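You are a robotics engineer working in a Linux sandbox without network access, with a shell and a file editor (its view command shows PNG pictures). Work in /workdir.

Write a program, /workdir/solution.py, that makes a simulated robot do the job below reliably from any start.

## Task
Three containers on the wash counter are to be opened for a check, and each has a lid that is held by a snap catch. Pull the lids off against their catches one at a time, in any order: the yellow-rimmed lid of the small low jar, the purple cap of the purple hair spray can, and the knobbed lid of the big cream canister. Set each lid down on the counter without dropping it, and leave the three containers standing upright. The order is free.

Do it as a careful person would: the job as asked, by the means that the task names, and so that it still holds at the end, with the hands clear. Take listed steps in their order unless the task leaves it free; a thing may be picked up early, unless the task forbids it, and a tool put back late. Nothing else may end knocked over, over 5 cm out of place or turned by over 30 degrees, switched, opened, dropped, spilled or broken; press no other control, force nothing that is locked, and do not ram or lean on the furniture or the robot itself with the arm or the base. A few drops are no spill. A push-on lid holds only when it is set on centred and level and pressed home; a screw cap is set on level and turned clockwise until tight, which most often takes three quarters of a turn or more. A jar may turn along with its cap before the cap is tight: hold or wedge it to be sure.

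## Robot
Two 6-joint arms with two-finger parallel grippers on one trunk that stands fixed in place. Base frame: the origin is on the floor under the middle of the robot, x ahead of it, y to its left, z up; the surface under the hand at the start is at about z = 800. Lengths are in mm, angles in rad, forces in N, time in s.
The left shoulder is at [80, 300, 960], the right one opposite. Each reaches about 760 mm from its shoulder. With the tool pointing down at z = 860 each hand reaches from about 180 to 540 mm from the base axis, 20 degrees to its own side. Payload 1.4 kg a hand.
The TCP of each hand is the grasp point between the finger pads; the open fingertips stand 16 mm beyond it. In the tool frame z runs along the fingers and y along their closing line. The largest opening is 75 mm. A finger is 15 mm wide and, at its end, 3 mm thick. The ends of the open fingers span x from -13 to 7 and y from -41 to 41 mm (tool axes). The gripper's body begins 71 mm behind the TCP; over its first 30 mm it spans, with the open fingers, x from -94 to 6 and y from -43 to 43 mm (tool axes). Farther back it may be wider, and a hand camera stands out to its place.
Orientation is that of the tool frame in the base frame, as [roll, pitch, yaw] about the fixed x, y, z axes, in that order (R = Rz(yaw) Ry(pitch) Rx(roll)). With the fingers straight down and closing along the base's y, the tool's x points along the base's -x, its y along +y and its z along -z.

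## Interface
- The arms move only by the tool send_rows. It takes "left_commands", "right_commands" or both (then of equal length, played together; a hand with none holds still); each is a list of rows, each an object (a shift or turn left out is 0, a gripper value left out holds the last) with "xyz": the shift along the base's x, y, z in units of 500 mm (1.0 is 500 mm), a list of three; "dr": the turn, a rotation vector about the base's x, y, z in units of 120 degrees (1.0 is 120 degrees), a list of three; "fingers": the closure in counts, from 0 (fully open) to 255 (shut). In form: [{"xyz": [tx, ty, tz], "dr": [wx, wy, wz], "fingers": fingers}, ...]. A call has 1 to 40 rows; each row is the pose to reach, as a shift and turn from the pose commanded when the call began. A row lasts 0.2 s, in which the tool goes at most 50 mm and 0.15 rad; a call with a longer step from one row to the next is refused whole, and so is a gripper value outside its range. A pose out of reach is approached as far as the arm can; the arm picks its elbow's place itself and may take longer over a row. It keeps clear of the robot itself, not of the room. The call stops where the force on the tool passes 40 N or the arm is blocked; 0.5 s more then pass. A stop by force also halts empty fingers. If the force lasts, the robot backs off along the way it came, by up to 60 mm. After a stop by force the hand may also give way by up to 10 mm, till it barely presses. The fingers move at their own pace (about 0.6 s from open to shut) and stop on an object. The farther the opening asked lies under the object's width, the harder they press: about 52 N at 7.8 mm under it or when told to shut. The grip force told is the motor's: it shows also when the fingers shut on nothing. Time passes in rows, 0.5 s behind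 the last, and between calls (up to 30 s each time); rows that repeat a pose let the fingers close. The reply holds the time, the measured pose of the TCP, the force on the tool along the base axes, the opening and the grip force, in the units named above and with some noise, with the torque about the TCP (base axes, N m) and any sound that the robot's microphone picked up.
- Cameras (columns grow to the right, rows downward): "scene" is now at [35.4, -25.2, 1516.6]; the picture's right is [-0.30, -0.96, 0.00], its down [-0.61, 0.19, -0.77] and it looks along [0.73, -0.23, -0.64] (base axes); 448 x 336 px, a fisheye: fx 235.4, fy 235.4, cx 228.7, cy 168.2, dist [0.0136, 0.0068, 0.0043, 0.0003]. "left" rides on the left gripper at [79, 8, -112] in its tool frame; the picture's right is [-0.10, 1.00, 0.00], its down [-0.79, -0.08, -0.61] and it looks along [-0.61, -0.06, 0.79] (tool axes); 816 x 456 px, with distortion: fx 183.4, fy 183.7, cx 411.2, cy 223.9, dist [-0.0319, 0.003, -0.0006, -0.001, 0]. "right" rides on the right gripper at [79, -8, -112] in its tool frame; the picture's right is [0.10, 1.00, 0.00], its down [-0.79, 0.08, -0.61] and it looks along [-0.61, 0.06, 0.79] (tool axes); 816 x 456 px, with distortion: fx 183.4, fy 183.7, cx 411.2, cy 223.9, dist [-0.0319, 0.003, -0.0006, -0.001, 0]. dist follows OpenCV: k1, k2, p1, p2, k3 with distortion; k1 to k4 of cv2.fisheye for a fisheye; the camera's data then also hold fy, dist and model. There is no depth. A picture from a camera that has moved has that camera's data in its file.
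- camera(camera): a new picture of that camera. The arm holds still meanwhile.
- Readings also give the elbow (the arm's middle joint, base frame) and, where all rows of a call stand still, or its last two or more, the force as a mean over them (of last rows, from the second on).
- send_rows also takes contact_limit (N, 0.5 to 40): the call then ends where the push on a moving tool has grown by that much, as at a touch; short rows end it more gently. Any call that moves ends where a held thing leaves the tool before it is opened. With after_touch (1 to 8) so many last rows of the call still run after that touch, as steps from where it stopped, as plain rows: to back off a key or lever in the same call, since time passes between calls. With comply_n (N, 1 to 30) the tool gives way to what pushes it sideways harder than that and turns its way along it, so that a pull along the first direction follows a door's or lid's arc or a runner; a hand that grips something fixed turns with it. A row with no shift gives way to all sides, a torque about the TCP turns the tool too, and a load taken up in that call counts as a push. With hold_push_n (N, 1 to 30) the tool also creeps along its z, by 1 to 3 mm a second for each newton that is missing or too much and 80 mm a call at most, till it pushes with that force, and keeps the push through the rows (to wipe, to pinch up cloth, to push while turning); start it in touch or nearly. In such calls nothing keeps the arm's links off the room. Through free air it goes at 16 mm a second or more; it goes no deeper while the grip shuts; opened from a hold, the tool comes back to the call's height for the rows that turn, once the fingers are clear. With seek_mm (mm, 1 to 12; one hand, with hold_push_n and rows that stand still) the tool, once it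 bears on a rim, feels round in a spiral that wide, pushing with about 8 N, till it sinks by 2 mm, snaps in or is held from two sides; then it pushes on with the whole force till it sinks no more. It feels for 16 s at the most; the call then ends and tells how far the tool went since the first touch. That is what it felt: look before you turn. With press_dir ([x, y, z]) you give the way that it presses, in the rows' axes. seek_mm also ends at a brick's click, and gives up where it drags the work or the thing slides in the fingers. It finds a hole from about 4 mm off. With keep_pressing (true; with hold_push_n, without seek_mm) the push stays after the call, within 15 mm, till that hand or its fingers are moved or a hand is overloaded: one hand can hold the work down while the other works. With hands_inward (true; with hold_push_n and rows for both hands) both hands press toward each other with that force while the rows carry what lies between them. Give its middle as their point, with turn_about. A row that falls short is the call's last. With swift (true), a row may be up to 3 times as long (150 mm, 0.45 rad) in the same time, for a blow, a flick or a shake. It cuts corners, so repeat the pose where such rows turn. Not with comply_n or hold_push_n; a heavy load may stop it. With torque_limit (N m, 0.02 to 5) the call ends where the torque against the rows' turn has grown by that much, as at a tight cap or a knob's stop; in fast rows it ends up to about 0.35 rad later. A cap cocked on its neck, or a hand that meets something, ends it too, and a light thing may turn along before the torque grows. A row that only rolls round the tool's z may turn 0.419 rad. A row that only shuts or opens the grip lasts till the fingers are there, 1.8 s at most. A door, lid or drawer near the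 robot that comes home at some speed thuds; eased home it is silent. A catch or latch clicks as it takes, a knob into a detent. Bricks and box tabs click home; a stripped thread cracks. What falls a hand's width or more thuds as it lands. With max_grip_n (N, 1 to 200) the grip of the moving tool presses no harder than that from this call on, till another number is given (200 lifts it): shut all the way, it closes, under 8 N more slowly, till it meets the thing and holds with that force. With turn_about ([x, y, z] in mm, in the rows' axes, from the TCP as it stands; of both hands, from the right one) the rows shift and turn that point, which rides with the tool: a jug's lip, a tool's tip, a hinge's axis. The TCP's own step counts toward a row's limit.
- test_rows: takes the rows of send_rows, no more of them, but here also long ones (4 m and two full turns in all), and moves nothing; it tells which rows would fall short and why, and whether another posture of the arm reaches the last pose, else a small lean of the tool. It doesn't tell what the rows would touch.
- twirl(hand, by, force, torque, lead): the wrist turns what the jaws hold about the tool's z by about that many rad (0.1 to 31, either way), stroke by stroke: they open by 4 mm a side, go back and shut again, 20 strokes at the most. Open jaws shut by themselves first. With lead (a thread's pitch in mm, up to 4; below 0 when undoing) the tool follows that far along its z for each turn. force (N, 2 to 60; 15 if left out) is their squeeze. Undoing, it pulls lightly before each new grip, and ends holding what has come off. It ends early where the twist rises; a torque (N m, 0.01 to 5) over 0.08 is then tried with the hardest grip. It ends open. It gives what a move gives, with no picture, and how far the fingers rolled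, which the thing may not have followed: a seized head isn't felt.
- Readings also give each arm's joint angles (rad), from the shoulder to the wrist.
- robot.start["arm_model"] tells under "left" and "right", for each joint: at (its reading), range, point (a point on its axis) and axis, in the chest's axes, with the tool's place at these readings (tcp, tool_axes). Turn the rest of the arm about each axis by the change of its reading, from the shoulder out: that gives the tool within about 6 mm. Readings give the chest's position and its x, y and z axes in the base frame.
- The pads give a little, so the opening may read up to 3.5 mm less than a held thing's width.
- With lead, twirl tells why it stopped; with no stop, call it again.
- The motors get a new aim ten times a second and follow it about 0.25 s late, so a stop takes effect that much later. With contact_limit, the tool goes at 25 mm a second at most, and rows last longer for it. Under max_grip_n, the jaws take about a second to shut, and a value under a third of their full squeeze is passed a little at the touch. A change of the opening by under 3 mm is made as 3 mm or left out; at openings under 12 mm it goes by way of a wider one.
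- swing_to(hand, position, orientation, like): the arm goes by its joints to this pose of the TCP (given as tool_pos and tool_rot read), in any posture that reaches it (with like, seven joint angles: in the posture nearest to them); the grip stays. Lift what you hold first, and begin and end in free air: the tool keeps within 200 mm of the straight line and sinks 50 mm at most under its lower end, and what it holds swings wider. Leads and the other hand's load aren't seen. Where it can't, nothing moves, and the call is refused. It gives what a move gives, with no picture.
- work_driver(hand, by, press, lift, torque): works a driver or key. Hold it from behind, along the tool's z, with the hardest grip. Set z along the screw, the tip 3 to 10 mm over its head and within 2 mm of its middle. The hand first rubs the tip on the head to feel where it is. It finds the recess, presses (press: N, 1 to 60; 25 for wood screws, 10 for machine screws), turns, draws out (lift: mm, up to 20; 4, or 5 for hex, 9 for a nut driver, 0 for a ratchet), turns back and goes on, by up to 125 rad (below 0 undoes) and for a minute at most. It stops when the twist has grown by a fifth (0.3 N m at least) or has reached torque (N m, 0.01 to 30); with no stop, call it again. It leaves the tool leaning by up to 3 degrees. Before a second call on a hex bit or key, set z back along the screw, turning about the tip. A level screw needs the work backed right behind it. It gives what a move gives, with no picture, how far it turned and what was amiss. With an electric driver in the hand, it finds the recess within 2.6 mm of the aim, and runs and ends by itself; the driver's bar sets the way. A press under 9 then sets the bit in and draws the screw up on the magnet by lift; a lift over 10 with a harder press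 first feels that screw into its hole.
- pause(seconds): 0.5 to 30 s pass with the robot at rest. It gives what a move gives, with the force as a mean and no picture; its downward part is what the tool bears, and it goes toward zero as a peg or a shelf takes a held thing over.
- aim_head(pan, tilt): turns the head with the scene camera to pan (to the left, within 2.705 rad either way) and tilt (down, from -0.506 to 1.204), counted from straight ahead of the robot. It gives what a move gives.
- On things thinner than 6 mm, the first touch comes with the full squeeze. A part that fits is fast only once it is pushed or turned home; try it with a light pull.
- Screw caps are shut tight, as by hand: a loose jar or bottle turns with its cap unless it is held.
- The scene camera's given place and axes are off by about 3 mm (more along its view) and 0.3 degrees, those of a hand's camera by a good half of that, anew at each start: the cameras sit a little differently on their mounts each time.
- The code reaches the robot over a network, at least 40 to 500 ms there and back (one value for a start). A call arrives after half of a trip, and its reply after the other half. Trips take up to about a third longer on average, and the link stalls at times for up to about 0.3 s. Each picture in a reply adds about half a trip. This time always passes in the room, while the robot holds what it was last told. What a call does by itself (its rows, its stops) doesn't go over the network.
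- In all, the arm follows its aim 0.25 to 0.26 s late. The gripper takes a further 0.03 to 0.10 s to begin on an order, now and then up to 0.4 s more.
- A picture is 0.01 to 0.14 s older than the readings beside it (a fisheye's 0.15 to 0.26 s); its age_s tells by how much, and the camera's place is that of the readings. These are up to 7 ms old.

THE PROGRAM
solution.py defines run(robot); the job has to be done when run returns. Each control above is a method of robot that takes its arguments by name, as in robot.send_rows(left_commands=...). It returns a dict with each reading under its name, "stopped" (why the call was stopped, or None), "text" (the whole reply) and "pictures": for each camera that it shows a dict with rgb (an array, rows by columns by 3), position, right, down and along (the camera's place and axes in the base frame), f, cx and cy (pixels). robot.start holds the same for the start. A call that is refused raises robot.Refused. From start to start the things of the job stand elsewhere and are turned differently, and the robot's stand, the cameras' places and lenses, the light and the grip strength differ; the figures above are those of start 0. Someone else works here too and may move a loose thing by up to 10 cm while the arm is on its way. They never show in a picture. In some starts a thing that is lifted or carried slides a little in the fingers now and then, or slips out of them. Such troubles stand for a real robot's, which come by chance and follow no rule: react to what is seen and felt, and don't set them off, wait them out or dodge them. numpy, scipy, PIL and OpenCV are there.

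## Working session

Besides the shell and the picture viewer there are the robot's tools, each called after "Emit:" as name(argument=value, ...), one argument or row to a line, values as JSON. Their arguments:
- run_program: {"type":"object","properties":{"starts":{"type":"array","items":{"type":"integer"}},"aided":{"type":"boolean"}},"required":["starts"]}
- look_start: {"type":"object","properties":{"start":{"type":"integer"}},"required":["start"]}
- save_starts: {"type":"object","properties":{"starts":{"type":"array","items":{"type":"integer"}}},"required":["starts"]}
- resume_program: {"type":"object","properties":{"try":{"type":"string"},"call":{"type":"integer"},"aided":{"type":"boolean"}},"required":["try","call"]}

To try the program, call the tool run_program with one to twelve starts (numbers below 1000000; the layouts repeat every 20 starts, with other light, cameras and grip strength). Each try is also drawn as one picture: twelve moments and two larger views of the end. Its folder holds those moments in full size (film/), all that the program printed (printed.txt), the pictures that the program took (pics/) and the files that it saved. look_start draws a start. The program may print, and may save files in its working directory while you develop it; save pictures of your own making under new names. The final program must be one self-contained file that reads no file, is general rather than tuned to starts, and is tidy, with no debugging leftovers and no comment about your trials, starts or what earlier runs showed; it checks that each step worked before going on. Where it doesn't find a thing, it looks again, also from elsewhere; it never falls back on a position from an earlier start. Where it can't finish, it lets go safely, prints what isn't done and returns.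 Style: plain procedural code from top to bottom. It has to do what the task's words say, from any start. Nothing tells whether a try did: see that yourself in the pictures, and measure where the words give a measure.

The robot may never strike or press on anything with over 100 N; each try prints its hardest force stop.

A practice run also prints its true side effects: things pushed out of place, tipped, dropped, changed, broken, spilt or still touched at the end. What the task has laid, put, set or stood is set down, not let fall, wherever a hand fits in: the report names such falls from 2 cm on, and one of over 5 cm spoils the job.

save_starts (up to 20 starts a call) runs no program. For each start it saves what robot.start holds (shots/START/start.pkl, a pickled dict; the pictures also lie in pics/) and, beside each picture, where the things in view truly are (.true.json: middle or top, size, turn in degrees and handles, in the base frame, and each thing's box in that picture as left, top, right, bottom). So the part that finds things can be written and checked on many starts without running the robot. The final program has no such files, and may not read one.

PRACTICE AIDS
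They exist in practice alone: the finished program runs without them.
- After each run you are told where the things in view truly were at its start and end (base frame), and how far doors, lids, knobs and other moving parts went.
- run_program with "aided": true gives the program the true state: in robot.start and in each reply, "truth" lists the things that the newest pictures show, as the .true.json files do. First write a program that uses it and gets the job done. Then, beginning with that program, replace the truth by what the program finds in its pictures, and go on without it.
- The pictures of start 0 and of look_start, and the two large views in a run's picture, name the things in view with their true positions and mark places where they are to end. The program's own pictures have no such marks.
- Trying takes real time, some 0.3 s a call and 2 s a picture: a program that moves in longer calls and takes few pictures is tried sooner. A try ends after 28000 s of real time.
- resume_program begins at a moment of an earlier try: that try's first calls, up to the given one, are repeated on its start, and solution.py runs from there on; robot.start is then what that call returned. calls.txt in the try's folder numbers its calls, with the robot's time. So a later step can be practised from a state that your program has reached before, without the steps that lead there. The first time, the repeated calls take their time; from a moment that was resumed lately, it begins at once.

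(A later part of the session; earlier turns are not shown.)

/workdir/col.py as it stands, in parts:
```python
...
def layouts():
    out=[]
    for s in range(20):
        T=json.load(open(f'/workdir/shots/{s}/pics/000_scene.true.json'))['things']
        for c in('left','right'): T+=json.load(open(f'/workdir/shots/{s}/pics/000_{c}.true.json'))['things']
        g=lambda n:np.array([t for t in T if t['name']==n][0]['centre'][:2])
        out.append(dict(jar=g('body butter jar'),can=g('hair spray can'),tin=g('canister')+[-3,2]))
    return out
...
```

View /workdir/a.png

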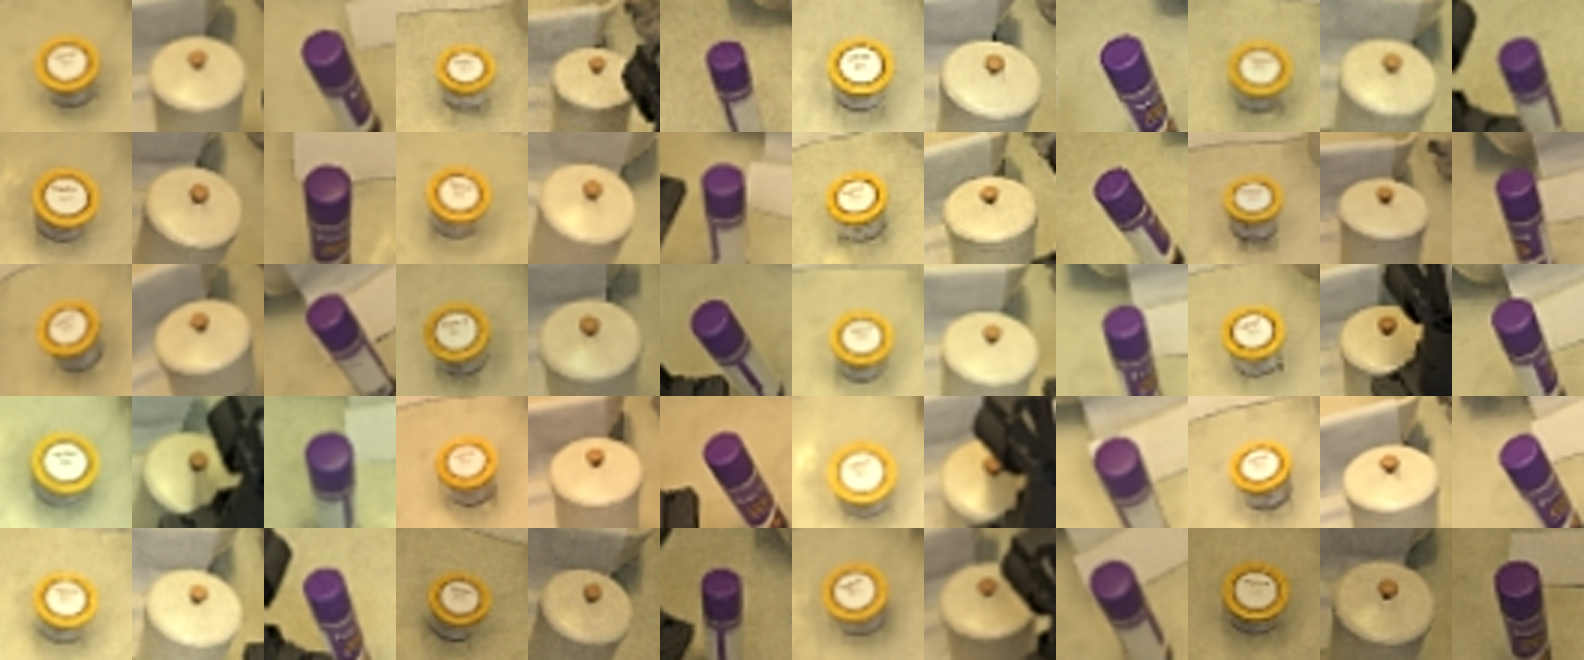

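```bash
cd /workdir && ls && cat lib.py geo.py rig2.py col.py
```

```text
__pycache__
a.png
b.png
col.py
cols.py
geo.py
last.sh
lib.py
mont.py
pics
rect.py
rel.py
rig2.py
runs
search.py
shots
solution.py
start0
tab.py
tile0.png
tile1.png
import numpy as np, cv2, pickle, time
from scipy.spatial.transform import Rotation as Rot
np.set_printoptions(precision=1,suppress=True,linewidth=160)
def unit(v): v=np.asarray(v,float); return v/np.linalg.norm(v)
def rv(v): return Rot.from_rotvec(v).as_matrix()
def lg(R): return Rot.from_matrix(R).as_rotvec()
def pose(r,h): return np.array(r[h+'_tool_pos'],float), Rot.from_euler('xyz',r[h+'_tool_rot']).as_matrix()
DOWN=np.diag([-1.,1,-1])
def hand_R(head,tilt,roll=0):
    # head: azimuth of pointing, tilt: from straight down, towards head
    return rv([0,0,head])@rv([0,-tilt,0])@DOWN@rv([0,0,roll])
def fk(m,q,frames=False):
    R=np.eye(3);t=np.zeros(3);fr=[]
    for a,p,ax,qq in zip(m['at'],m['point'],m['axis'],q):
        p=np.array(p);ax=np.array(ax)
        fr.append((R@p+t+[0,0,960],R@ax))
        if np.linalg.norm(ax)<.5: continue
        Q=rv(unit(ax)*(qq-a)); t=R@(p-Q@p)+t; R=R@Q
    out=R@np.array(m['tcp'])+t+[0,0,960], R@np.array(m['tool_axes']).T
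    return (out+(fr,)) if frames else out
def ik(m,p,R,q0=None):
    q=np.array(m['at'] if q0 is None else q0,float)
    rg=np.array(m['range'])
    for it in range(100):
        pp,RR,fr=fk(m,q,True)
        e=np.r_[p-pp,200*lg(R@RR.T)]
        if np.linalg.norm(e)<.05: break
        J=np.array([np.r_[np.cross(a,pp-o),200*a] for o,a in fr]).T
        dq=J.T@np.linalg.solve(J@J.T+25*np.eye(6),e)
        dq*=min(1,.3/np.abs(dq).max())
        q=np.clip(q+dq,rg[:,0],rg[:,1])
    return q,np.linalg.norm(e)
def project(c,P):
    P=np.atleast_2d(P)-c['position']
    X=P@np.array([c['right'],c['down'],c['along']]).T
    return proj_cam(c,X)
def proj_cam(c,X):
    d=c['dist']
    if c['model']=='fisheye':
        r=np.hypot(X[:,0],X[:,1]);th=np.arctan2(r,X[:,2])
        k=th*(1+d[0]*th**2+d[1]*th**4+d[2]*th**6+d[3]*th**8)/np.maximum(r,1e-9)
        u,v=X[:,0]*k,X[:,1]*k
    else:
        x,y=X[:,0]/X[:,2],X[:,1]/X[:,2];r2=x*x+y*y
        k=1+d[0]*r2+d[1]*r2**2+d[4]*r2**3
        u=x*k+2*d[2]*x*y+d[3]*(r2+2*x*x);v=y*k+d[2]*(r2+2*y*y)+2*d[3]*x*y
    return np.c_[c['f']*u+c['cx'],c['fy']*v+c['cy']]
class Rig:
    def __init__(s,robot):
        s.robot=robot;s.r=robot.start;s.log=[];s.n=0
    def keep(s,r,tag=''):
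        s.r=r;s.truth=r.get('truth');s.log.append((tag,r));return r
    def show(s,h,tag=''):
        r=s.r
        print(tag,'t',r['t'],h,np.array(r[h+'_tool_pos']),np.round(r[h+'_tool_rot'],3).tolist(),'F',np.array(r[h+'_force']),'T',r[h+'_wrist_torque'],'gap',r[h+'_finger_gap'],'gf',r[h+'_grip_force'],'stop',r['stopped'],[l for l in r['text'].split('\n') if not l.startswith(('t:','left_','right_','chest','head pan','left joints','right joints'))])
    def rows(s,dp,dr,n,fingers=None,hold=0):
        out=[]
        for i in list(range(1,n+1))+[n]*hold:
            row={'xyz':(np.asarray(dp,float)*i/n/500).tolist(),'dr':(np.asarray(dr,float)*i/n/np.radians(120)).tolist()}
            if fingers is not None: row['fingers']=fingers
            out.append(row)
        return out
    def shift(s,h,dp,dr=(0,0,0),step=30,fingers=None,hold=0,tag='',**kw):
        n=int(max(1,np.ceil(np.linalg.norm(dp)/step),np.ceil(np.linalg.norm(dr)/.12)))
        return s.keep(s.robot.send_rows(**{h+'_commands':s.rows(dp,dr,n,fingers,hold)},**kw),tag)
    def goto(s,h,p,R=None,**kw):
        p0,R0=pose(s.r,h)
        return s.shift(h,np.array(p)-p0,np.zeros(3) if R is None else lg(R@R0.T),**kw)
    def cam(s,c,tag=''):
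        r=s.robot.camera(camera=c);s.truth=r.get('truth');s.log.append((tag or 'cam',{**s.r,**r}));return r['pictures'][c]
    def tr(s,names=('lid','canister','body butter jar','hair spray can')):
        print('   truth',[(t['name'][:4],t['centre'],t['tilt']) for t in s.truth if t['name'] in names])
    def save(s):
        pickle.dump(s.log,open('log.pkl','wb'))
from lib import *
from scipy.spatial import cKDTree
SIDE={'left':1,'right':-1}
UPPER,FORE,LINK,BEND=264.0,252.3,74.0,0.2403
WRIST=np.array([44.3,0,166.4])
LO=np.array([-2.5,-1.53,.45,-1.535,-1.53,-2.059]);HI=np.array([2.5,2.05,3.05,1.535,1.53,2.059])
def rx(a): c,s=np.cos(a),np.sin(a);return np.array([[1,0,0],[0,c,-s],[0,s,c]])
def ry(a): c,s=np.cos(a),np.sin(a);return np.array([[c,0,s],[0,1,0],[-s,0,c]])
def rz(a): c,s=np.cos(a),np.sin(a);return np.array([[c,-s,0],[s,c,0],[0,0,1]])
def IK(h,p,R):
    w=p-R@WRIST-[60,300*SIDE[h],960]
    az=np.arctan2(w[1],w[0]);L=rz(-az)@R
    sw=np.arcsin(np.clip(L[1,2],-1,1));ph=np.arctan2(L[0,2],L[2,2])%(2*np.pi)
    M=(ry(ph)@rx(-sw)).T@L
    roll=np.arctan2(M[1,0],M[0,0])
    a,b=np.hypot(w[0],w[1])-20-LINK*np.sin(ph),w[2]-LINK*np.cos(ph)
    c=(a*a+b*b-UPPER**2-FORE**2)/(2*UPPER*FORE)
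    if abs(c)>1: return None
    e=np.arccos(c);s=np.arctan2(a,b)-np.arctan2(FORE*np.sin(e),UPPER+FORE*c)
    return np.array([az,s,e+BEND,ph-s-e-BEND,sw,roll])
def FK(h,q,full=False):
    A=rz(q[0]);sh=np.array([60,300*SIDE[h],960])+A@[20,0,0]
    el=sh+A@ry(q[1])@[0,0,UPPER];j4=el+A@ry(q[1]+q[2]-BEND)@[0,0,FORE]
    B=A@ry(q[1]+q[2]+q[3]);w=j4+B@[0,0,LINK];R=B@rx(-q[4])@rz(q[5])
    return (w+R@WRIST,R,sh,el,j4,w,B) if full else (w+R@WRIST,R)
def readq(r,h):
    j=r[h+'_joint angles'];s=SIDE[h]
    return np.array([-s*j[0],j[1],j[3],j[4],s*(j[5]-np.pi/2),-s*j[6]])
if __name__=='__main__':
    L=pickle.load(open('runs/005_start7/log.pkl','rb'))+pickle.load(open('runs/007_start6/log.pkl','rb'))[::8]
    np.set_printoptions(precision=3)
    for t,r in L:
        if 'taken' in r: continue
        for h in SIDE:
            p,R=pose(r,h);q=readq(r,h);p2,R2=FK(h,q)
            print(h,(p2-p).round(1),lg(R2@R.T),IK(h,p,R)-q)
    pic=pickle.load(open('shots/0/start.pkl','rb'))
    c=pic['pictures']['right'];p,R=pose(pic,'right')
    def back(u,v,ax,val):
        n=cv2.undistortPoints(np.array([[[u,v]]],float),np.array([[c['f'],0,c['cx']],[0,c['fy'],c['cy']],[0,0,1]]),c['dist'])[0,0]
        d=R.T@(n[0]*c['right']+n[1]*c['down']+c['along']);o=R.T@(c['position']-p)
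        return (o+d*(val-o[ax])/d[ax]).round(1)
    for u,v in ((362,196),(460,204),(260,297),(543,293),(354,288),(456,312),(283,287),(500,250)): print(u,v,back(u,v,0,7))
from geo import *
def jac(h,q):
    p,R=FK(h,q);J=np.zeros((6,6))
    for i in range(6):
        d=np.zeros(6);d[i]=1e-5;p2,R2=FK(h,q+d);J[:,i]=np.r_[(p2-p)/1000,lg(R2@R.T)]/1e-5
    return J
class Rig2(Rig):
    def __init__(s,robot):
        super().__init__(robot)
        if 'left_tool_pos' not in s.r: s.keep(robot.pause(seconds=.5))
        s.cmd={h:pose(s.r,h) for h in SIDE}
    def q(s,h): return IK(h,*pose(s.r,h))
    def qc(s,h): return IK(h,*s.cmd[h])
    def tau(s,h): return jac(h,s.q(h)).T@np.r_[s.r[h+'_force'],s.r[h+'_wrist_torque']]
    def play(s,h,poses,fingers=None,tag='',**kw):
        for k in range(0,len(poses),40):
            p0,R0=s.cmd[h];rows=[]
            for p,R in poses[k:k+40]:
                row={'xyz':((p-p0)/500).tolist(),'dr':(lg(R@R0.T)/np.radians(120)).tolist()}
                if fingers is not None: row['fingers']=fingers
                rows.append(row)
            r=s.robot.send_rows(**{h+'_commands':rows},**kw)
            s.cmd[h]=pose(r,h) if r['stopped'] else (p,R)
            r['cmd']=dict(s.cmd);r['hand']=h
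            s.keep(r,tag)
            if r['stopped']: break
        return r
    def jmove(s,h,q,step=40,hold=0,**kw):
        q0=s.qc(h);n=1
        while True:
            P=[FK(h,q0+(q-q0)*i/n) for i in range(n+1)]
            if all(np.linalg.norm(a[0]-b[0])<step and np.linalg.norm(lg(a[1]@b[1].T))<step*.0033 for a,b in zip(P,P[1:])): break
            n+=1
        return s.play(h,P[1:]+[P[-1]]*hold,**kw)
    def lmove(s,h,p,R=None,step=30,hold=0,**kw):
        p0,R0=s.cmd[h];R=R0 if R is None else R;d=lg(R@R0.T);p=np.array(p,float)
        n=int(max(np.linalg.norm(p-p0)/step,np.linalg.norm(d)/.13))+1
        P=[(p0+(p-p0)*i/n,rv(d*i/n)@R0) for i in range(1,n+1)]
        return s.play(h,P+[P[-1]]*hold,**kw)
def grasp_R(head,tilt,flip=0):
    return rz(np.radians(head))@ry(-np.radians(tilt))@DOWN@(rz(np.pi) if flip else np.eye(3))
from geo import *
import json,functools
def line(a,b,st=5): 
    a,b=np.array(a,float),np.array(b,float);return np.linspace(a,b,int(np.linalg.norm(b-a)/st)+2)
@functools.cache
def hand_pts(h,gap):
    fing=[]
    for z in np.linspace(16,-70,16):
        x0=np.interp(-z,[-16,35,49,55],[-8,-48,-70,-94]);t=np.interp(-z,[-16,60],[3,24])
        for y in (gap/2,gap/2+t):
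            fing+= [line((x0,s*y,z),(7,s*y,z),6) for s in (1,-1)]
    fing=np.vstack(fing)
    rail=np.array([(x,y,z) for x in np.linspace(-94,6,13) for y in np.linspace(-46,46,12) for z in (-71,-88)])
    a=np.linspace(0,2*np.pi,20,endpoint=False)
    mot=np.array([(-44+30*np.cos(t),30*np.sin(t),z) for t in a for z in np.linspace(-95,-200,11)])
    cy=8*SIDE[h]
    stalk=line((-15,0,-122),(84,cy,-118),6);stalk=np.vstack([stalk+d for d in((0,5,5),(0,-5,5),(0,5,-5),(0,-5,-5))])
    g=np.array([(x,y,z) for x in(-11,0,11) for y in(-11,0,11) for z in(-11,0,11)])
    cube=g@ry(-.66).T+[85,cy,-120]
    return fing,np.vstack([rail,mot,stalk,cube])
def arm_spheres(h,q):
    p,R,sh,el,j4,w,B=FK(h,q,True)
    pts=[line(sh,el,40),line(el,j4,30),line(j4,w,30),line(w-B[:,0]*45,w-B[:,0]*85,20)]
    rad=np.concatenate([np.full(len(a),r) for a,r in zip(pts,(45,42,38,38))])
    return np.vstack(pts),rad
def cyl_dist(P,c):
    x,y,r,z0,z1=c
    a=np.hypot(P[:,0]-x,P[:,1]-y)-r;b=np.maximum(P[:,2]-z1,z0-P[:,2])
    return np.hypot(np.maximum(a,0),np.maximum(b,0))+np.minimum(np.maximum(a,b),0)
def layouts():
    out=[]
    for s in range(20):
        T=json.load(open(f'/workdir/shots/{s}/pics/000_scene.true.json'))['things']
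        for c in('left','right'): T+=json.load(open(f'/workdir/shots/{s}/pics/000_{c}.true.json'))['things']
        g=lambda n:np.array([t for t in T if t['name']==n][0]['centre'][:2])
        out.append(dict(jar=g('body butter jar'),can=g('hair spray can'),tin=g('canister')+[-3,2]))
    return out
def grasp_R(head,tilt,flip):
    return rz(head)@ry(-tilt)@DOWN@(rz(np.pi) if flip else np.eye(3))
```

View /workdir/start0/pics/000_scene.png

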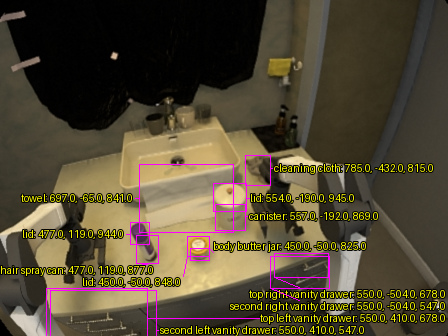

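```bash
cd /workdir && ls runs runs/*/ | head -80; python3 - <<'E'
from col import *
for i,l in enumerate(layouts()): print(i,l['jar'],l['can'],l['tin'],l['can']-l['jar'])
E
cat shots/0/pics/000_scene.true.json | head -60; cat solution.py
```

```text
runs:
002_start1
003_start0
004_start0
005_start7
006_start0
007_start6
008_start13

runs/002_start1/:
pics

runs/003_start0/:
calls.txt
film
film.png
log.pkl
pics
printed.txt
solution.py

runs/004_start0/:
calls.txt
film
film.png
log.pkl
pics
printed.txt
solution.py

runs/005_start7/:
calls.txt
film
film.png
log.pkl
pics
printed.txt
solution.py

runs/006_start0/:
calls.txt
film
film.png
log.pkl
pics
printed.txt
solution.py

runs/007_start6/:
calls.txt
film
film.png
log.pkl
pics
printed.txt
solution.py

runs/008_start13/:
calls.txt
film
film.png
log.pkl
pics
printed.txt
solution.py
0 [450. -50.] [477. 119.] [ 554. -190.] [ 27. 169.]
1 [ 550. -150.] [601.  91.] [ 654. -290.] [ 51. 241.]
2 [ 400. -100.] [483. 157.] [ 504. -240.] [ 83. 257.]
3 [450.   0.] [470. 256.] [ 554. -140.] [ 20. 256.]
4 [ 400. -100.] [425.  20.] [ 504. -240.] [ 25. 120.]
5 [450.  50.] [496. 202.] [554. -90.] [ 46. 152.]
6 [ 500. -100.] [580. 184.] [ 604. -240.] [ 80. 284.]
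7 [ 550. -100.] [604.  76.] [ 654. -240.] [ 54. 176.]
8 [450. -50.] [520.  67.] [ 554. -190.] [ 70. 117.]
9 [400.   0.] [460. 251.] [ 504. -140.] [ 60. 251.]
10 [450. -50.] [512.  97.] [ 554. -190.] [ 62. 147.]
11 [ 450. -150.] [521.  10.] [ 554. -290.] [ 71. 160.]
12 [ 350. -150.] [402.  29.] [ 454. -290.] [ 52. 179.]
13 [500. -50.] [526. 202.] [ 604. -190.] [ 26. 252.]
14 [ 350. -100.] [423.  26.] [ 454. -240.] [ 73. 126.]
15 [500. -50.] [524. 108.] [ 604. -190.] [ 24. 158.]
16 [450. -50.] [478. 264.] [ 554. -190.] [ 28. 314.]
17 [500.   0.] [551. 224.] [ 604. -140.] [ 51. 224.]
18 [ 400. -150.] [445. -22.] [ 504. -290.] [ 45. 128.]
19 [400.   0.] [432. 123.] [ 504. -140.] [ 32. 123.]
{"time_s": 0.0, "things": [{"name": "body butter jar", "centre": [450.0, -50.0, 825.0], "size": [64.0, 64.0, 49.0], "yaw": -90.0, "tilt": 0, "foot_top_z": [800.0, 849.0], "box": [190, 248, 209, 260]}, {"name": "hair spray can", "centre": [477.0, 119.0, 877.0], "size": [48.0, 48.0, 154.0], "yaw": -12.0, "tilt": 0, "foot_top_z": [800.0, 954.0], "box": [136, 235, 158, 263]}, {"name": "canister", "centre": [557.0, -192.0, 869.0], "size": [106.0, 106.0, 135.0], "yaw": -91.0, "tilt": 2, "foot_top_z": [799.0, 940.0], "box": [215, 204, 245, 230]}, {"name": "lid", "centre": [554.0, -190.0, 945.0], "size": [112.0, 112.0, 44.0], "yaw": -91.0, "tilt": 2, "foot_top_z": [920.0, 970.0], "handles": [[554.0, -190.0, 962.0]], "box": [213, 183, 246, 211]}, {"name": "lid", "centre": [477.0, 119.0, 944.0], "size": [48.0, 48.0, 43.0], "yaw": -12.0, "tilt": 0, "foot_top_z": [923.0, 966.0], "box": [130, 222, 149, 244]}, {"name": "lid", "centre": [450.0, -50.0, 848.0], "size": [72.0, 72.0, 10.0], "yaw": -90.0, "tilt": 0, "foot_top_z": [843.0, 853.0], "box": [187, 236, 209, 256]}, {"name": "top left vanity drawer",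 "centre": [550.0, 410.0, 678.0], "handles": [[307.0, 410.0, 692.0]], "moves": "slides", "axis": [-1.0, 0.0, 0.0], "now": 0.0, "shut_open": [0.0, 465.0], "box": [46, 288, 147, 343]}, {"name": "top right vanity drawer", "centre": [550.0, -504.0, 678.0], "handles": [[307.0, -504.0, 692.0]], "moves": "slides", "axis": [-1.0, 0.0, 0.0], "now": 0.0, "shut_open": [0.0, 465.0], "box": [274, 253, 328, 277]}, {"name": "towel", "centre": [697.0, -65.0, 841.0], "corners": [[806.0, -245.0, 834.0], [806.0, 120.0, 832.0], [591.0, 117.0, 806.0], [584.0, -242.0, 814.0]], "top_z": 927.0, "own_corners": [[591.0, 117.0, 806.0], [584.0, -242.0, 814.0], [806.0, -245.0, 834.0], [806.0, 120.0, 832.0]], "lies_open": 0.45, "box": [139, 164, 233, 232]}, {"name": "second left vanity drawer", "centre": [550.0, 410.0, 547.0], "handles": [[307.0, 410.0, 561.0]], "moves": "slides", "axis": [-1.0, 0.0, 0.0], "now": 0.0, "shut_open": [0.0, 465.0], "box": [50, 290, 156, 348]}, {"name": "hairbrush", "centre": [676.0, 563.0, 820.0], "size": [159.0, 66.0, 40.0], "yaw": -42.0, "tilt": 3, "foot_top_z": [798.0, 842.0], "handles": [[640.0, 594.0, 809.0]]}, {"name": "cleaning cloth", "centre": [785.0, -432.0, 815.0], "corners": [[858.0, -364.0, 817.0], [699.0, -387.0, 804.0], [683.0, -457.0, 813.0], [858.0, -501.0, 805.0]], "top_z": 843.0, "own_corners": [[728.0, -424.0, 822.0], [812.0, -446.0, 834.0], [846.0, -363.0, 804.0], [765.0, -357.0, 813.0]], "lies_open": 0.41, "box": [245, 155, 270, 185]}, {"name": "second right vanity drawer", "centre": [550.0, -504.0, 547.0], "handles": [[307.0, -504.0, 561.0]], "moves": "slides", "axis": [-1.0, 0.0, 0.0], "now": 0.0, "shut_open": [0.0, 465.0], "box": [270, 256, 329, 288]}]}import sys
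sys.path.insert(0,'/workdir')
from rig2 import *
def run(robot):
    g=Rig2(robot)
    def rep(h,tag):
        print(tag,h,'lag mrad',(g.qc(h)-g.q(h))*1000,'tau',np.round(g.tau(h),2).tolist(),'dp',g.cmd[h][0]-pose(g.r,h)[0],g.r['stopped'] or '')
    try:
        for h,p,R in (('right',[430,-330,930],grasp_R(10,25)),('left',[500,250,1030],grasp_R(-40,80))):
            g.lmove(h,g.cmd[h][0],hold=3);rep(h,'rest')
            g.jmove(h,IK(h,np.array(p),R),hold=3);rep(h,'arrive')
            q0=g.qc(h)
            for k in (1,2,3,4,6,8,6,5,4,3,2,0,-2,-4,-2,0):
                g.jmove(h,q0+k*.005*np.array([1,-1,1,1,1,1]),hold=3,tag='stair');rep(h,f'k{k}')
            for amp,hold in ((.02,1),(.03,1),(.03,2),(.02,2)):
                g.jmove(h,q0+.06*np.array([1,-1,1,1,1,1]));
                seq=[]
                for i,a in enumerate(np.linspace(1,0,8,endpoint=False)): seq+=[FK(h,q0+amp*a*(-1)**(i+1)*np.array([1,-1,1,1,1,1]))]*hold
                g.jmove(h,q0);rep(h,'plain')
                g.play(h,seq+[FK(h,q0)]*3);rep(h,f'dither {amp} {hold}')
        h='right'
        g.jmove(h,IK(h,np.array([470,-370,840]),grasp_R(0,45)),fingers=150,hold=2);rep(h,'above')
        for z in (825,815,810,805,800,790,780,770,760):
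            g.lmove(h,[470,-370,z],hold=3,tag='press');rep(h,f'z{z}');g.show(h)
        g.lmove(h,[470,-370,860])
    finally:
        g.save()
```

View /workdir/runs/006_start0/film.png

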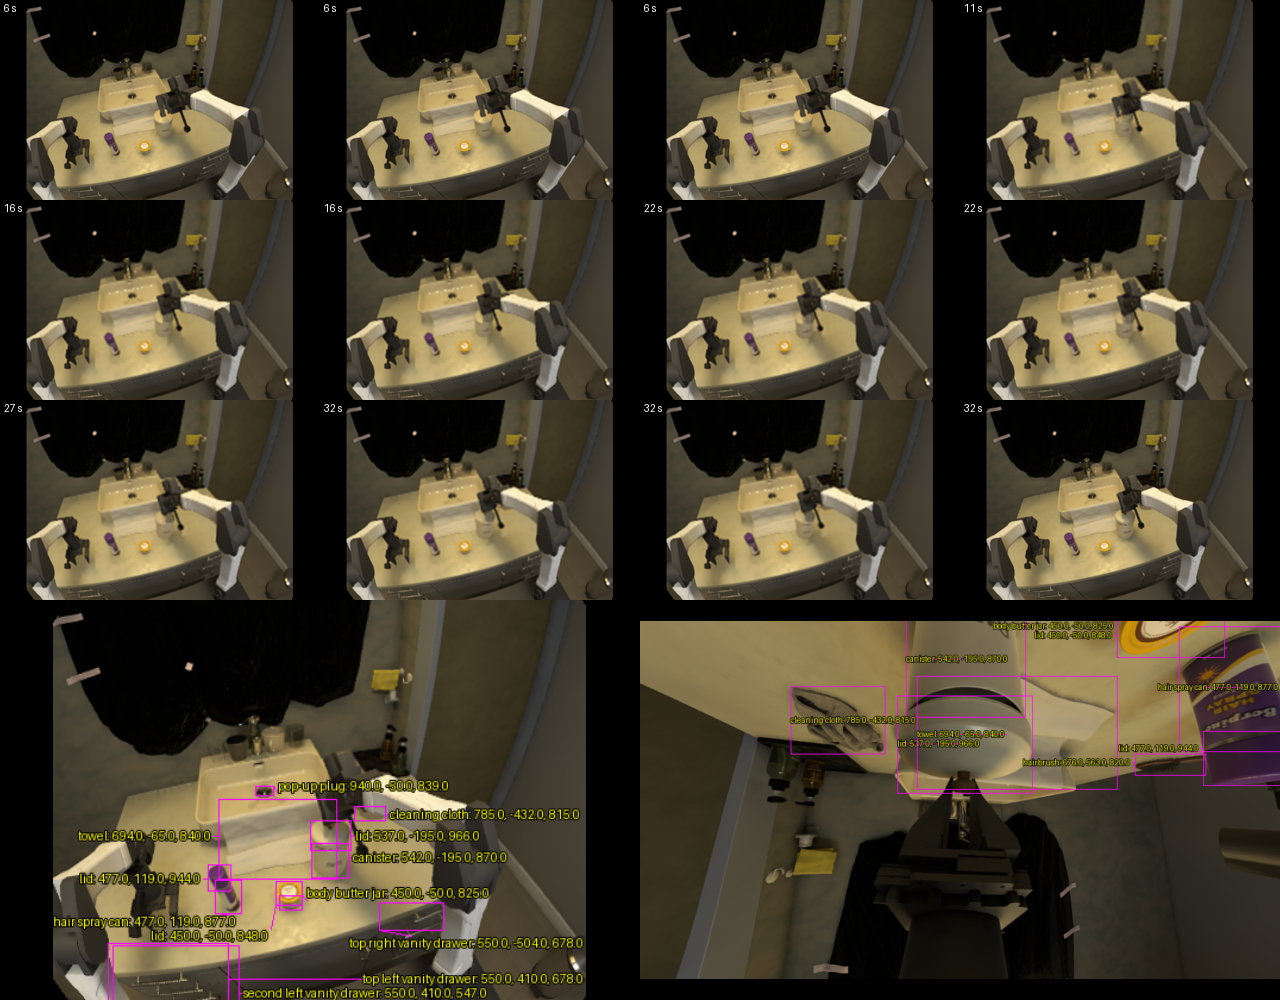

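```bash
cd /workdir && cat runs/006_start0/solution.py; cut -c1-220 runs/006_start0/printed.txt | head -70; cat search.py rel.py
```

```text
import sys
sys.path.insert(0,'/workdir')
from lib import *
def run(robot):
    g=Rig(robot)
    T=robot.start['truth']
    knob=np.array([t for t in T if t['name']=='lid' and 'handles' in t][0]['handles'][0])
    try:
        h='right'
        g.keep(robot.pause(seconds=0.5))
        head=np.arctan2(knob[1]+300,knob[0]-60)
        R=hand_R(head,np.radians(45))
        tgt=knob+R@[4,0,0]
        g.goto(h,tgt,R,step=10);g.show(h,f'at {tgt}')
        for i in range(3):
            p,_=pose(g.r,h)
            g.shift(h,(tgt-p)*.7,hold=1);g.show(h,f'at {tgt}')
        g.cam(h)
        g.shift(h,[0,0,0],fingers=255,hold=4);g.show(h,'grip')
        g.cam(h)
        for i in range(10):
            g.shift(h,[0,0,5],step=2.5,hold=2);g.show(h,'lift')
            g.cam(h);g.tr(('lid','canister'))
    finally:
        g.save()
at [ 551.2 -190.6  959.2] t 9.1 right [ 546.4 -190.   965.5] [-3.14, 0.794, -2.924] F [-9.1 -2.8 -2.3] T [0.06, 0.02, 0.04] gap 75.0 gf 0.1 stop None []
at [ 551.2 -190.6  959.2] t 10.2 right [ 551.9 -189.1  965.3] [-3.14, 0.81, -2.923] F [-3.6 -0.4  0.5] T [0.03, 0.02, 0.03] gap 75.0 gf 0.1 stop None []
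at [ 551.2 -190.6  959.2] t 11.3 right [ 554.9 -189.8  965.2] [-3.138, 0.82, -2.923] F [-0.9  0.   2.3] T [0.0, 0.07, 0.03] gap 75.0 gf 0.1 stop None []
at [ 551.2 -190.6  959.2] t 12.4 right [ 558.  -190.6  963.7] [-3.129, 0.841, -2.92] F [2.9 0.3 3. ] T [-0.03, 0.06, 0.01] gap 75.0 gf 0.1 stop None []
grip t 14.7 right [ 562.5 -191.4  966.6] [-3.119, 0.862, -2.916] F [3.7 0.7 3.2] T [-0.16, 0.04, -0.06] gap 18.0 gf 51.5 stop None []
lift t 16.4 right [ 562.5 -191.5  966.8] [-3.119, 0.862, -2.916] F [ 1.3 -0.9  0.5] T [-0.08, -0.14, -0.11] gap 18.0 gf 52.2 stop None []
   truth [('cani', [556.0, -193.0, 869.0], 2), ('lid', [553.0, -194.0, 944.0], 2), ('lid', [477.0, 119.0, 944.0], 0), ('lid', [450.0, -50.0, 848.0], 0)]
lift t 18.1 right [ 561.  -192.2  966.9] [-3.119, 0.853, -2.915] F [-0.4  0.  -1.1] T [-0.08, -0.15, -0.05] gap 18.0 gf 52.4 stop None []
   truth [('cani', [554.0, -194.0, 869.0], 2), ('lid', [552.0, -194.0, 944.0], 2), ('lid', [477.0, 119.0, 944.0], 0), ('lid', [450.0, -50.0, 848.0], 0)]
lift t 19.8 right [ 557.4 -192.6  967. ] [-3.119, 0.833, -2.913] F [-0.8 -1.2 -1.9] T [-0.05, -0.32, -0.1] gap 18.0 gf 51.5 stop None []
   truth [('cani', [550.0, -194.0, 869.0], 1), ('lid', [548.0, -195.0, 944.0], 1), ('lid', [477.0, 119.0, 944.0], 0), ('lid', [450.0, -50.0, 848.0], 0)]
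lift t 21.6 right [ 554.5 -192.7  967.7] [-3.119, 0.815, -2.913] F [-1.4 -0.5 -2.3] T [-0.05, -0.28, -0.06] gap 18.0 gf 51.8 stop None []
   truth [('cani', [545.0, -195.0, 870.0], 1), ('lid', [545.0, -196.0, 945.0], 1), ('lid', [477.0, 119.0, 944.0], 0), ('lid', [450.0, -50.0, 848.0], 0)]
lift t 23.3 right [ 552.  -193.1  969.4] [-3.127, 0.801, -2.915] F [-0.5 -0.7 -1.4] T [-0.06, -0.12, -0.02] gap 18.0 gf 51.9 stop None ['heard: pop']
   truth [('cani', [543.0, -195.0, 869.0], 2), ('lid', [542.0, -195.0, 947.0], 1), ('lid', [477.0, 119.0, 944.0], 0), ('lid', [450.0, -50.0, 848.0], 0)]
lift t 25.0 right [ 549.8 -193.5  971.9] [-3.129, 0.786, -2.917] F [ 1.   0.7 -1.5] T [-0.06, -0.13, -0.07] gap 18.0 gf 52.0 stop None []
   truth [('cani', [542.0, -195.0, 870.0], 3), ('lid', [539.0, -195.0, 949.0], 1), ('lid', [477.0, 119.0, 944.0], 0), ('lid', [450.0, -50.0, 848.0], 0)]
lift t 26.7 right [ 549.6 -193.   975.1] [-3.131, 0.784, -2.918] F [-1.  -0.4 -2.5] T [-0.06, -0.1, 0.01] gap 18.0 gf 52.2 stop None []
   truth [('cani', [542.0, -195.0, 870.0], 3), ('lid', [539.0, -195.0, 952.0], 1), ('lid', [477.0, 119.0, 944.0], 0), ('lid', [450.0, -50.0, 848.0], 0)]
lift t 28.4 right [ 549.4 -192.7  978.7] [-3.131, 0.78, -2.918] F [-0.2  0.  -2.6] T [-0.04, -0.15, -0.01] gap 18.0 gf 52.2 stop None []
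   truth [('cani', [542.0, -195.0, 870.0], 3), ('lid', [539.0, -195.0, 956.0], 2), ('lid', [477.0, 119.0, 944.0], 0), ('lid', [450.0, -50.0, 848.0], 0)]
lift t 30.1 right [ 549.2 -192.8  983.2] [-3.132, 0.778, -2.918] F [ 0.1 -0.2 -3.5] T [-0.02, -0.08, -0.04] gap 18.0 gf 51.8 stop None []
   truth [('cani', [542.0, -195.0, 870.0], 3), ('lid', [538.0, -195.0, 961.0], 2), ('lid', [477.0, 119.0, 944.0], 0), ('lid', [450.0, -50.0, 848.0], 0)]
lift t 31.8 right [ 548.4 -192.8  988.5] [-3.131, 0.771, -2.917] F [-1.2  0.4 -3.5] T [-0.03, -0.04, 0.0] gap 18.0 gf 52.0 stop None []
   truth [('cani', [542.0, -195.0, 870.0], 3), ('lid', [537.0, -195.0, 966.0], 2), ('lid', [477.0, 119.0, 944.0], 0), ('lid', [450.0, -50.0, 848.0], 0)]
from col import *
import sys
def cands(h,target,zg,local,tilts,others,gap,floor=8):
    out=[]
    for flip,t in tilts:
        for head in np.radians(np.arange(-180,180,6)):
            R=grasp_R(head,np.radians(t),flip);p=np.r_[target,zg]-R@local
            q=IK(h,p,R)
            if q is None: continue
            m=min((q-LO).min(),(HI-q).min())
            if m<.06: continue
            f,b=hand_pts(h,gap);f=f@R.T+p;b=b@R.T+p;S,r=arm_spheres(h,q)
            if b[:,2].min()<800+floor: continue
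            P=np.vstack([f,b])
            c=min(min(cyl_dist(P,o).min(),(cyl_dist(S,o)-r).min()) for o in others)
            if c<10: continue
            out.append(dict(h=h,flip=flip,t=t,head=np.degrees(head),m=m,c=c,f=f,b=b,S=S,r=r,tree=cKDTree(P),P=P,q=q))
    return out
def pair(a,b):
    Pa=a['P'];hi=b['P'][:,2]>a['zt']
    d=a['tree'].query(b['P'][hi],distance_upper_bound=60)[0].min()
    d=min(d,(a['tree'].query(b['S'])[0]-b['r']).min(),(b['tree'].query(a['S'])[0]-a['r']).min(),(np.linalg.norm(a['S'][:,None]-b['S'],axis=2)-a['r'][:,None]-b['r']).min())
    return d
what=sys.argv[1]
for s,L in enumerate(layouts()):
    cyl=dict(jar=(*L['jar'],36,800,853),can=(*L['can'],24,800,966),tin=(*L['tin'],58,800,955))
    others=[v for k,v in cyl.items() if k!=what]
    res=[]
    for hh,ph in(('left','right'),('right','left')):
        if what=='jar':
            H=cands(hh,L['jar'],816,np.array([7,0,16]),[(1,38)],others,75);zt=880
            Pp=cands(ph,L['jar'],848,np.array([0,0,8]),[(0,45),(0,52),(0,60),(1,30),(1,40),(1,48)],others,75)
        else:
            H=cands(hh,L['can'],850,np.array([-1,0,6]),[(0,55),(0,62),(1,45),(1,55)],others,75)+cands(hh,L['can'],885,np.array([-1,0,6]),[(0,72),(1,65)],others,75);zt=800
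            Pp=cands(ph,L['can'],948,np.array([-2,0,3]),[(0,20),(0,35),(0,50),(1,20),(1,38)],others,75)
        for a in H:
            a['zt']=zt
            for b in Pp:
                dd=abs((a['head']-b['head']+180)%360-180)
                if dd<70: continue
                d=pair(a,b);res.append((min(d,a['c'],b['c']),d,a,b))
    res.sort(key=lambda x:-x[0])
    print(s,L[what],len(res));seen=set()
    for sc,d,a,b in res:
        k=(a['h'],a['flip'],b['flip'],b['t'])
        if k in seen: continue
        seen.add(k)
        print(f"    {sc:.0f} d={d:.0f} hold {a['h']} f{a['flip']} t{a['t']} hd{a['head']:.0f} c{a['c']:.0f} m{a['m']:.2f} | pull f{b['flip']} t{b['t']} hd{b['head']:.0f} c{b['c']:.0f} m{b['m']:.2f}")
        if len(seen)>=3: break
from col import *
# relative geometry in the jar's frame
def cloud(h,head,t,pt,local,gap):
    R=grasp_R(np.radians(head),np.radians(t),0);p=np.array(pt)-R@np.array(local)
    f,b=hand_pts(h,gap);return np.vstack([f,b])@R.T+p
for T1 in (70,75,80,85,90):
    A=cloud('left',-50,T1,(0,0,14),(-8,0,16),75);tr=cKDTree(A)
    print('T1',T1)
    for T2 in (0,10,20,30,40,50,60):
        row=[]
        for D in (45,60,75,90,105,120,135,150,165,180):
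            B=cloud('right',-50+D,T2,(0,0,48),(-1,0,9),72)
            row.append(f"{tr.query(B)[0].min():3.0f}/{tr.query(B[B[:,2]>75])[0].min():3.0f}")
        print('   T2',T2,' '.join(row))
```

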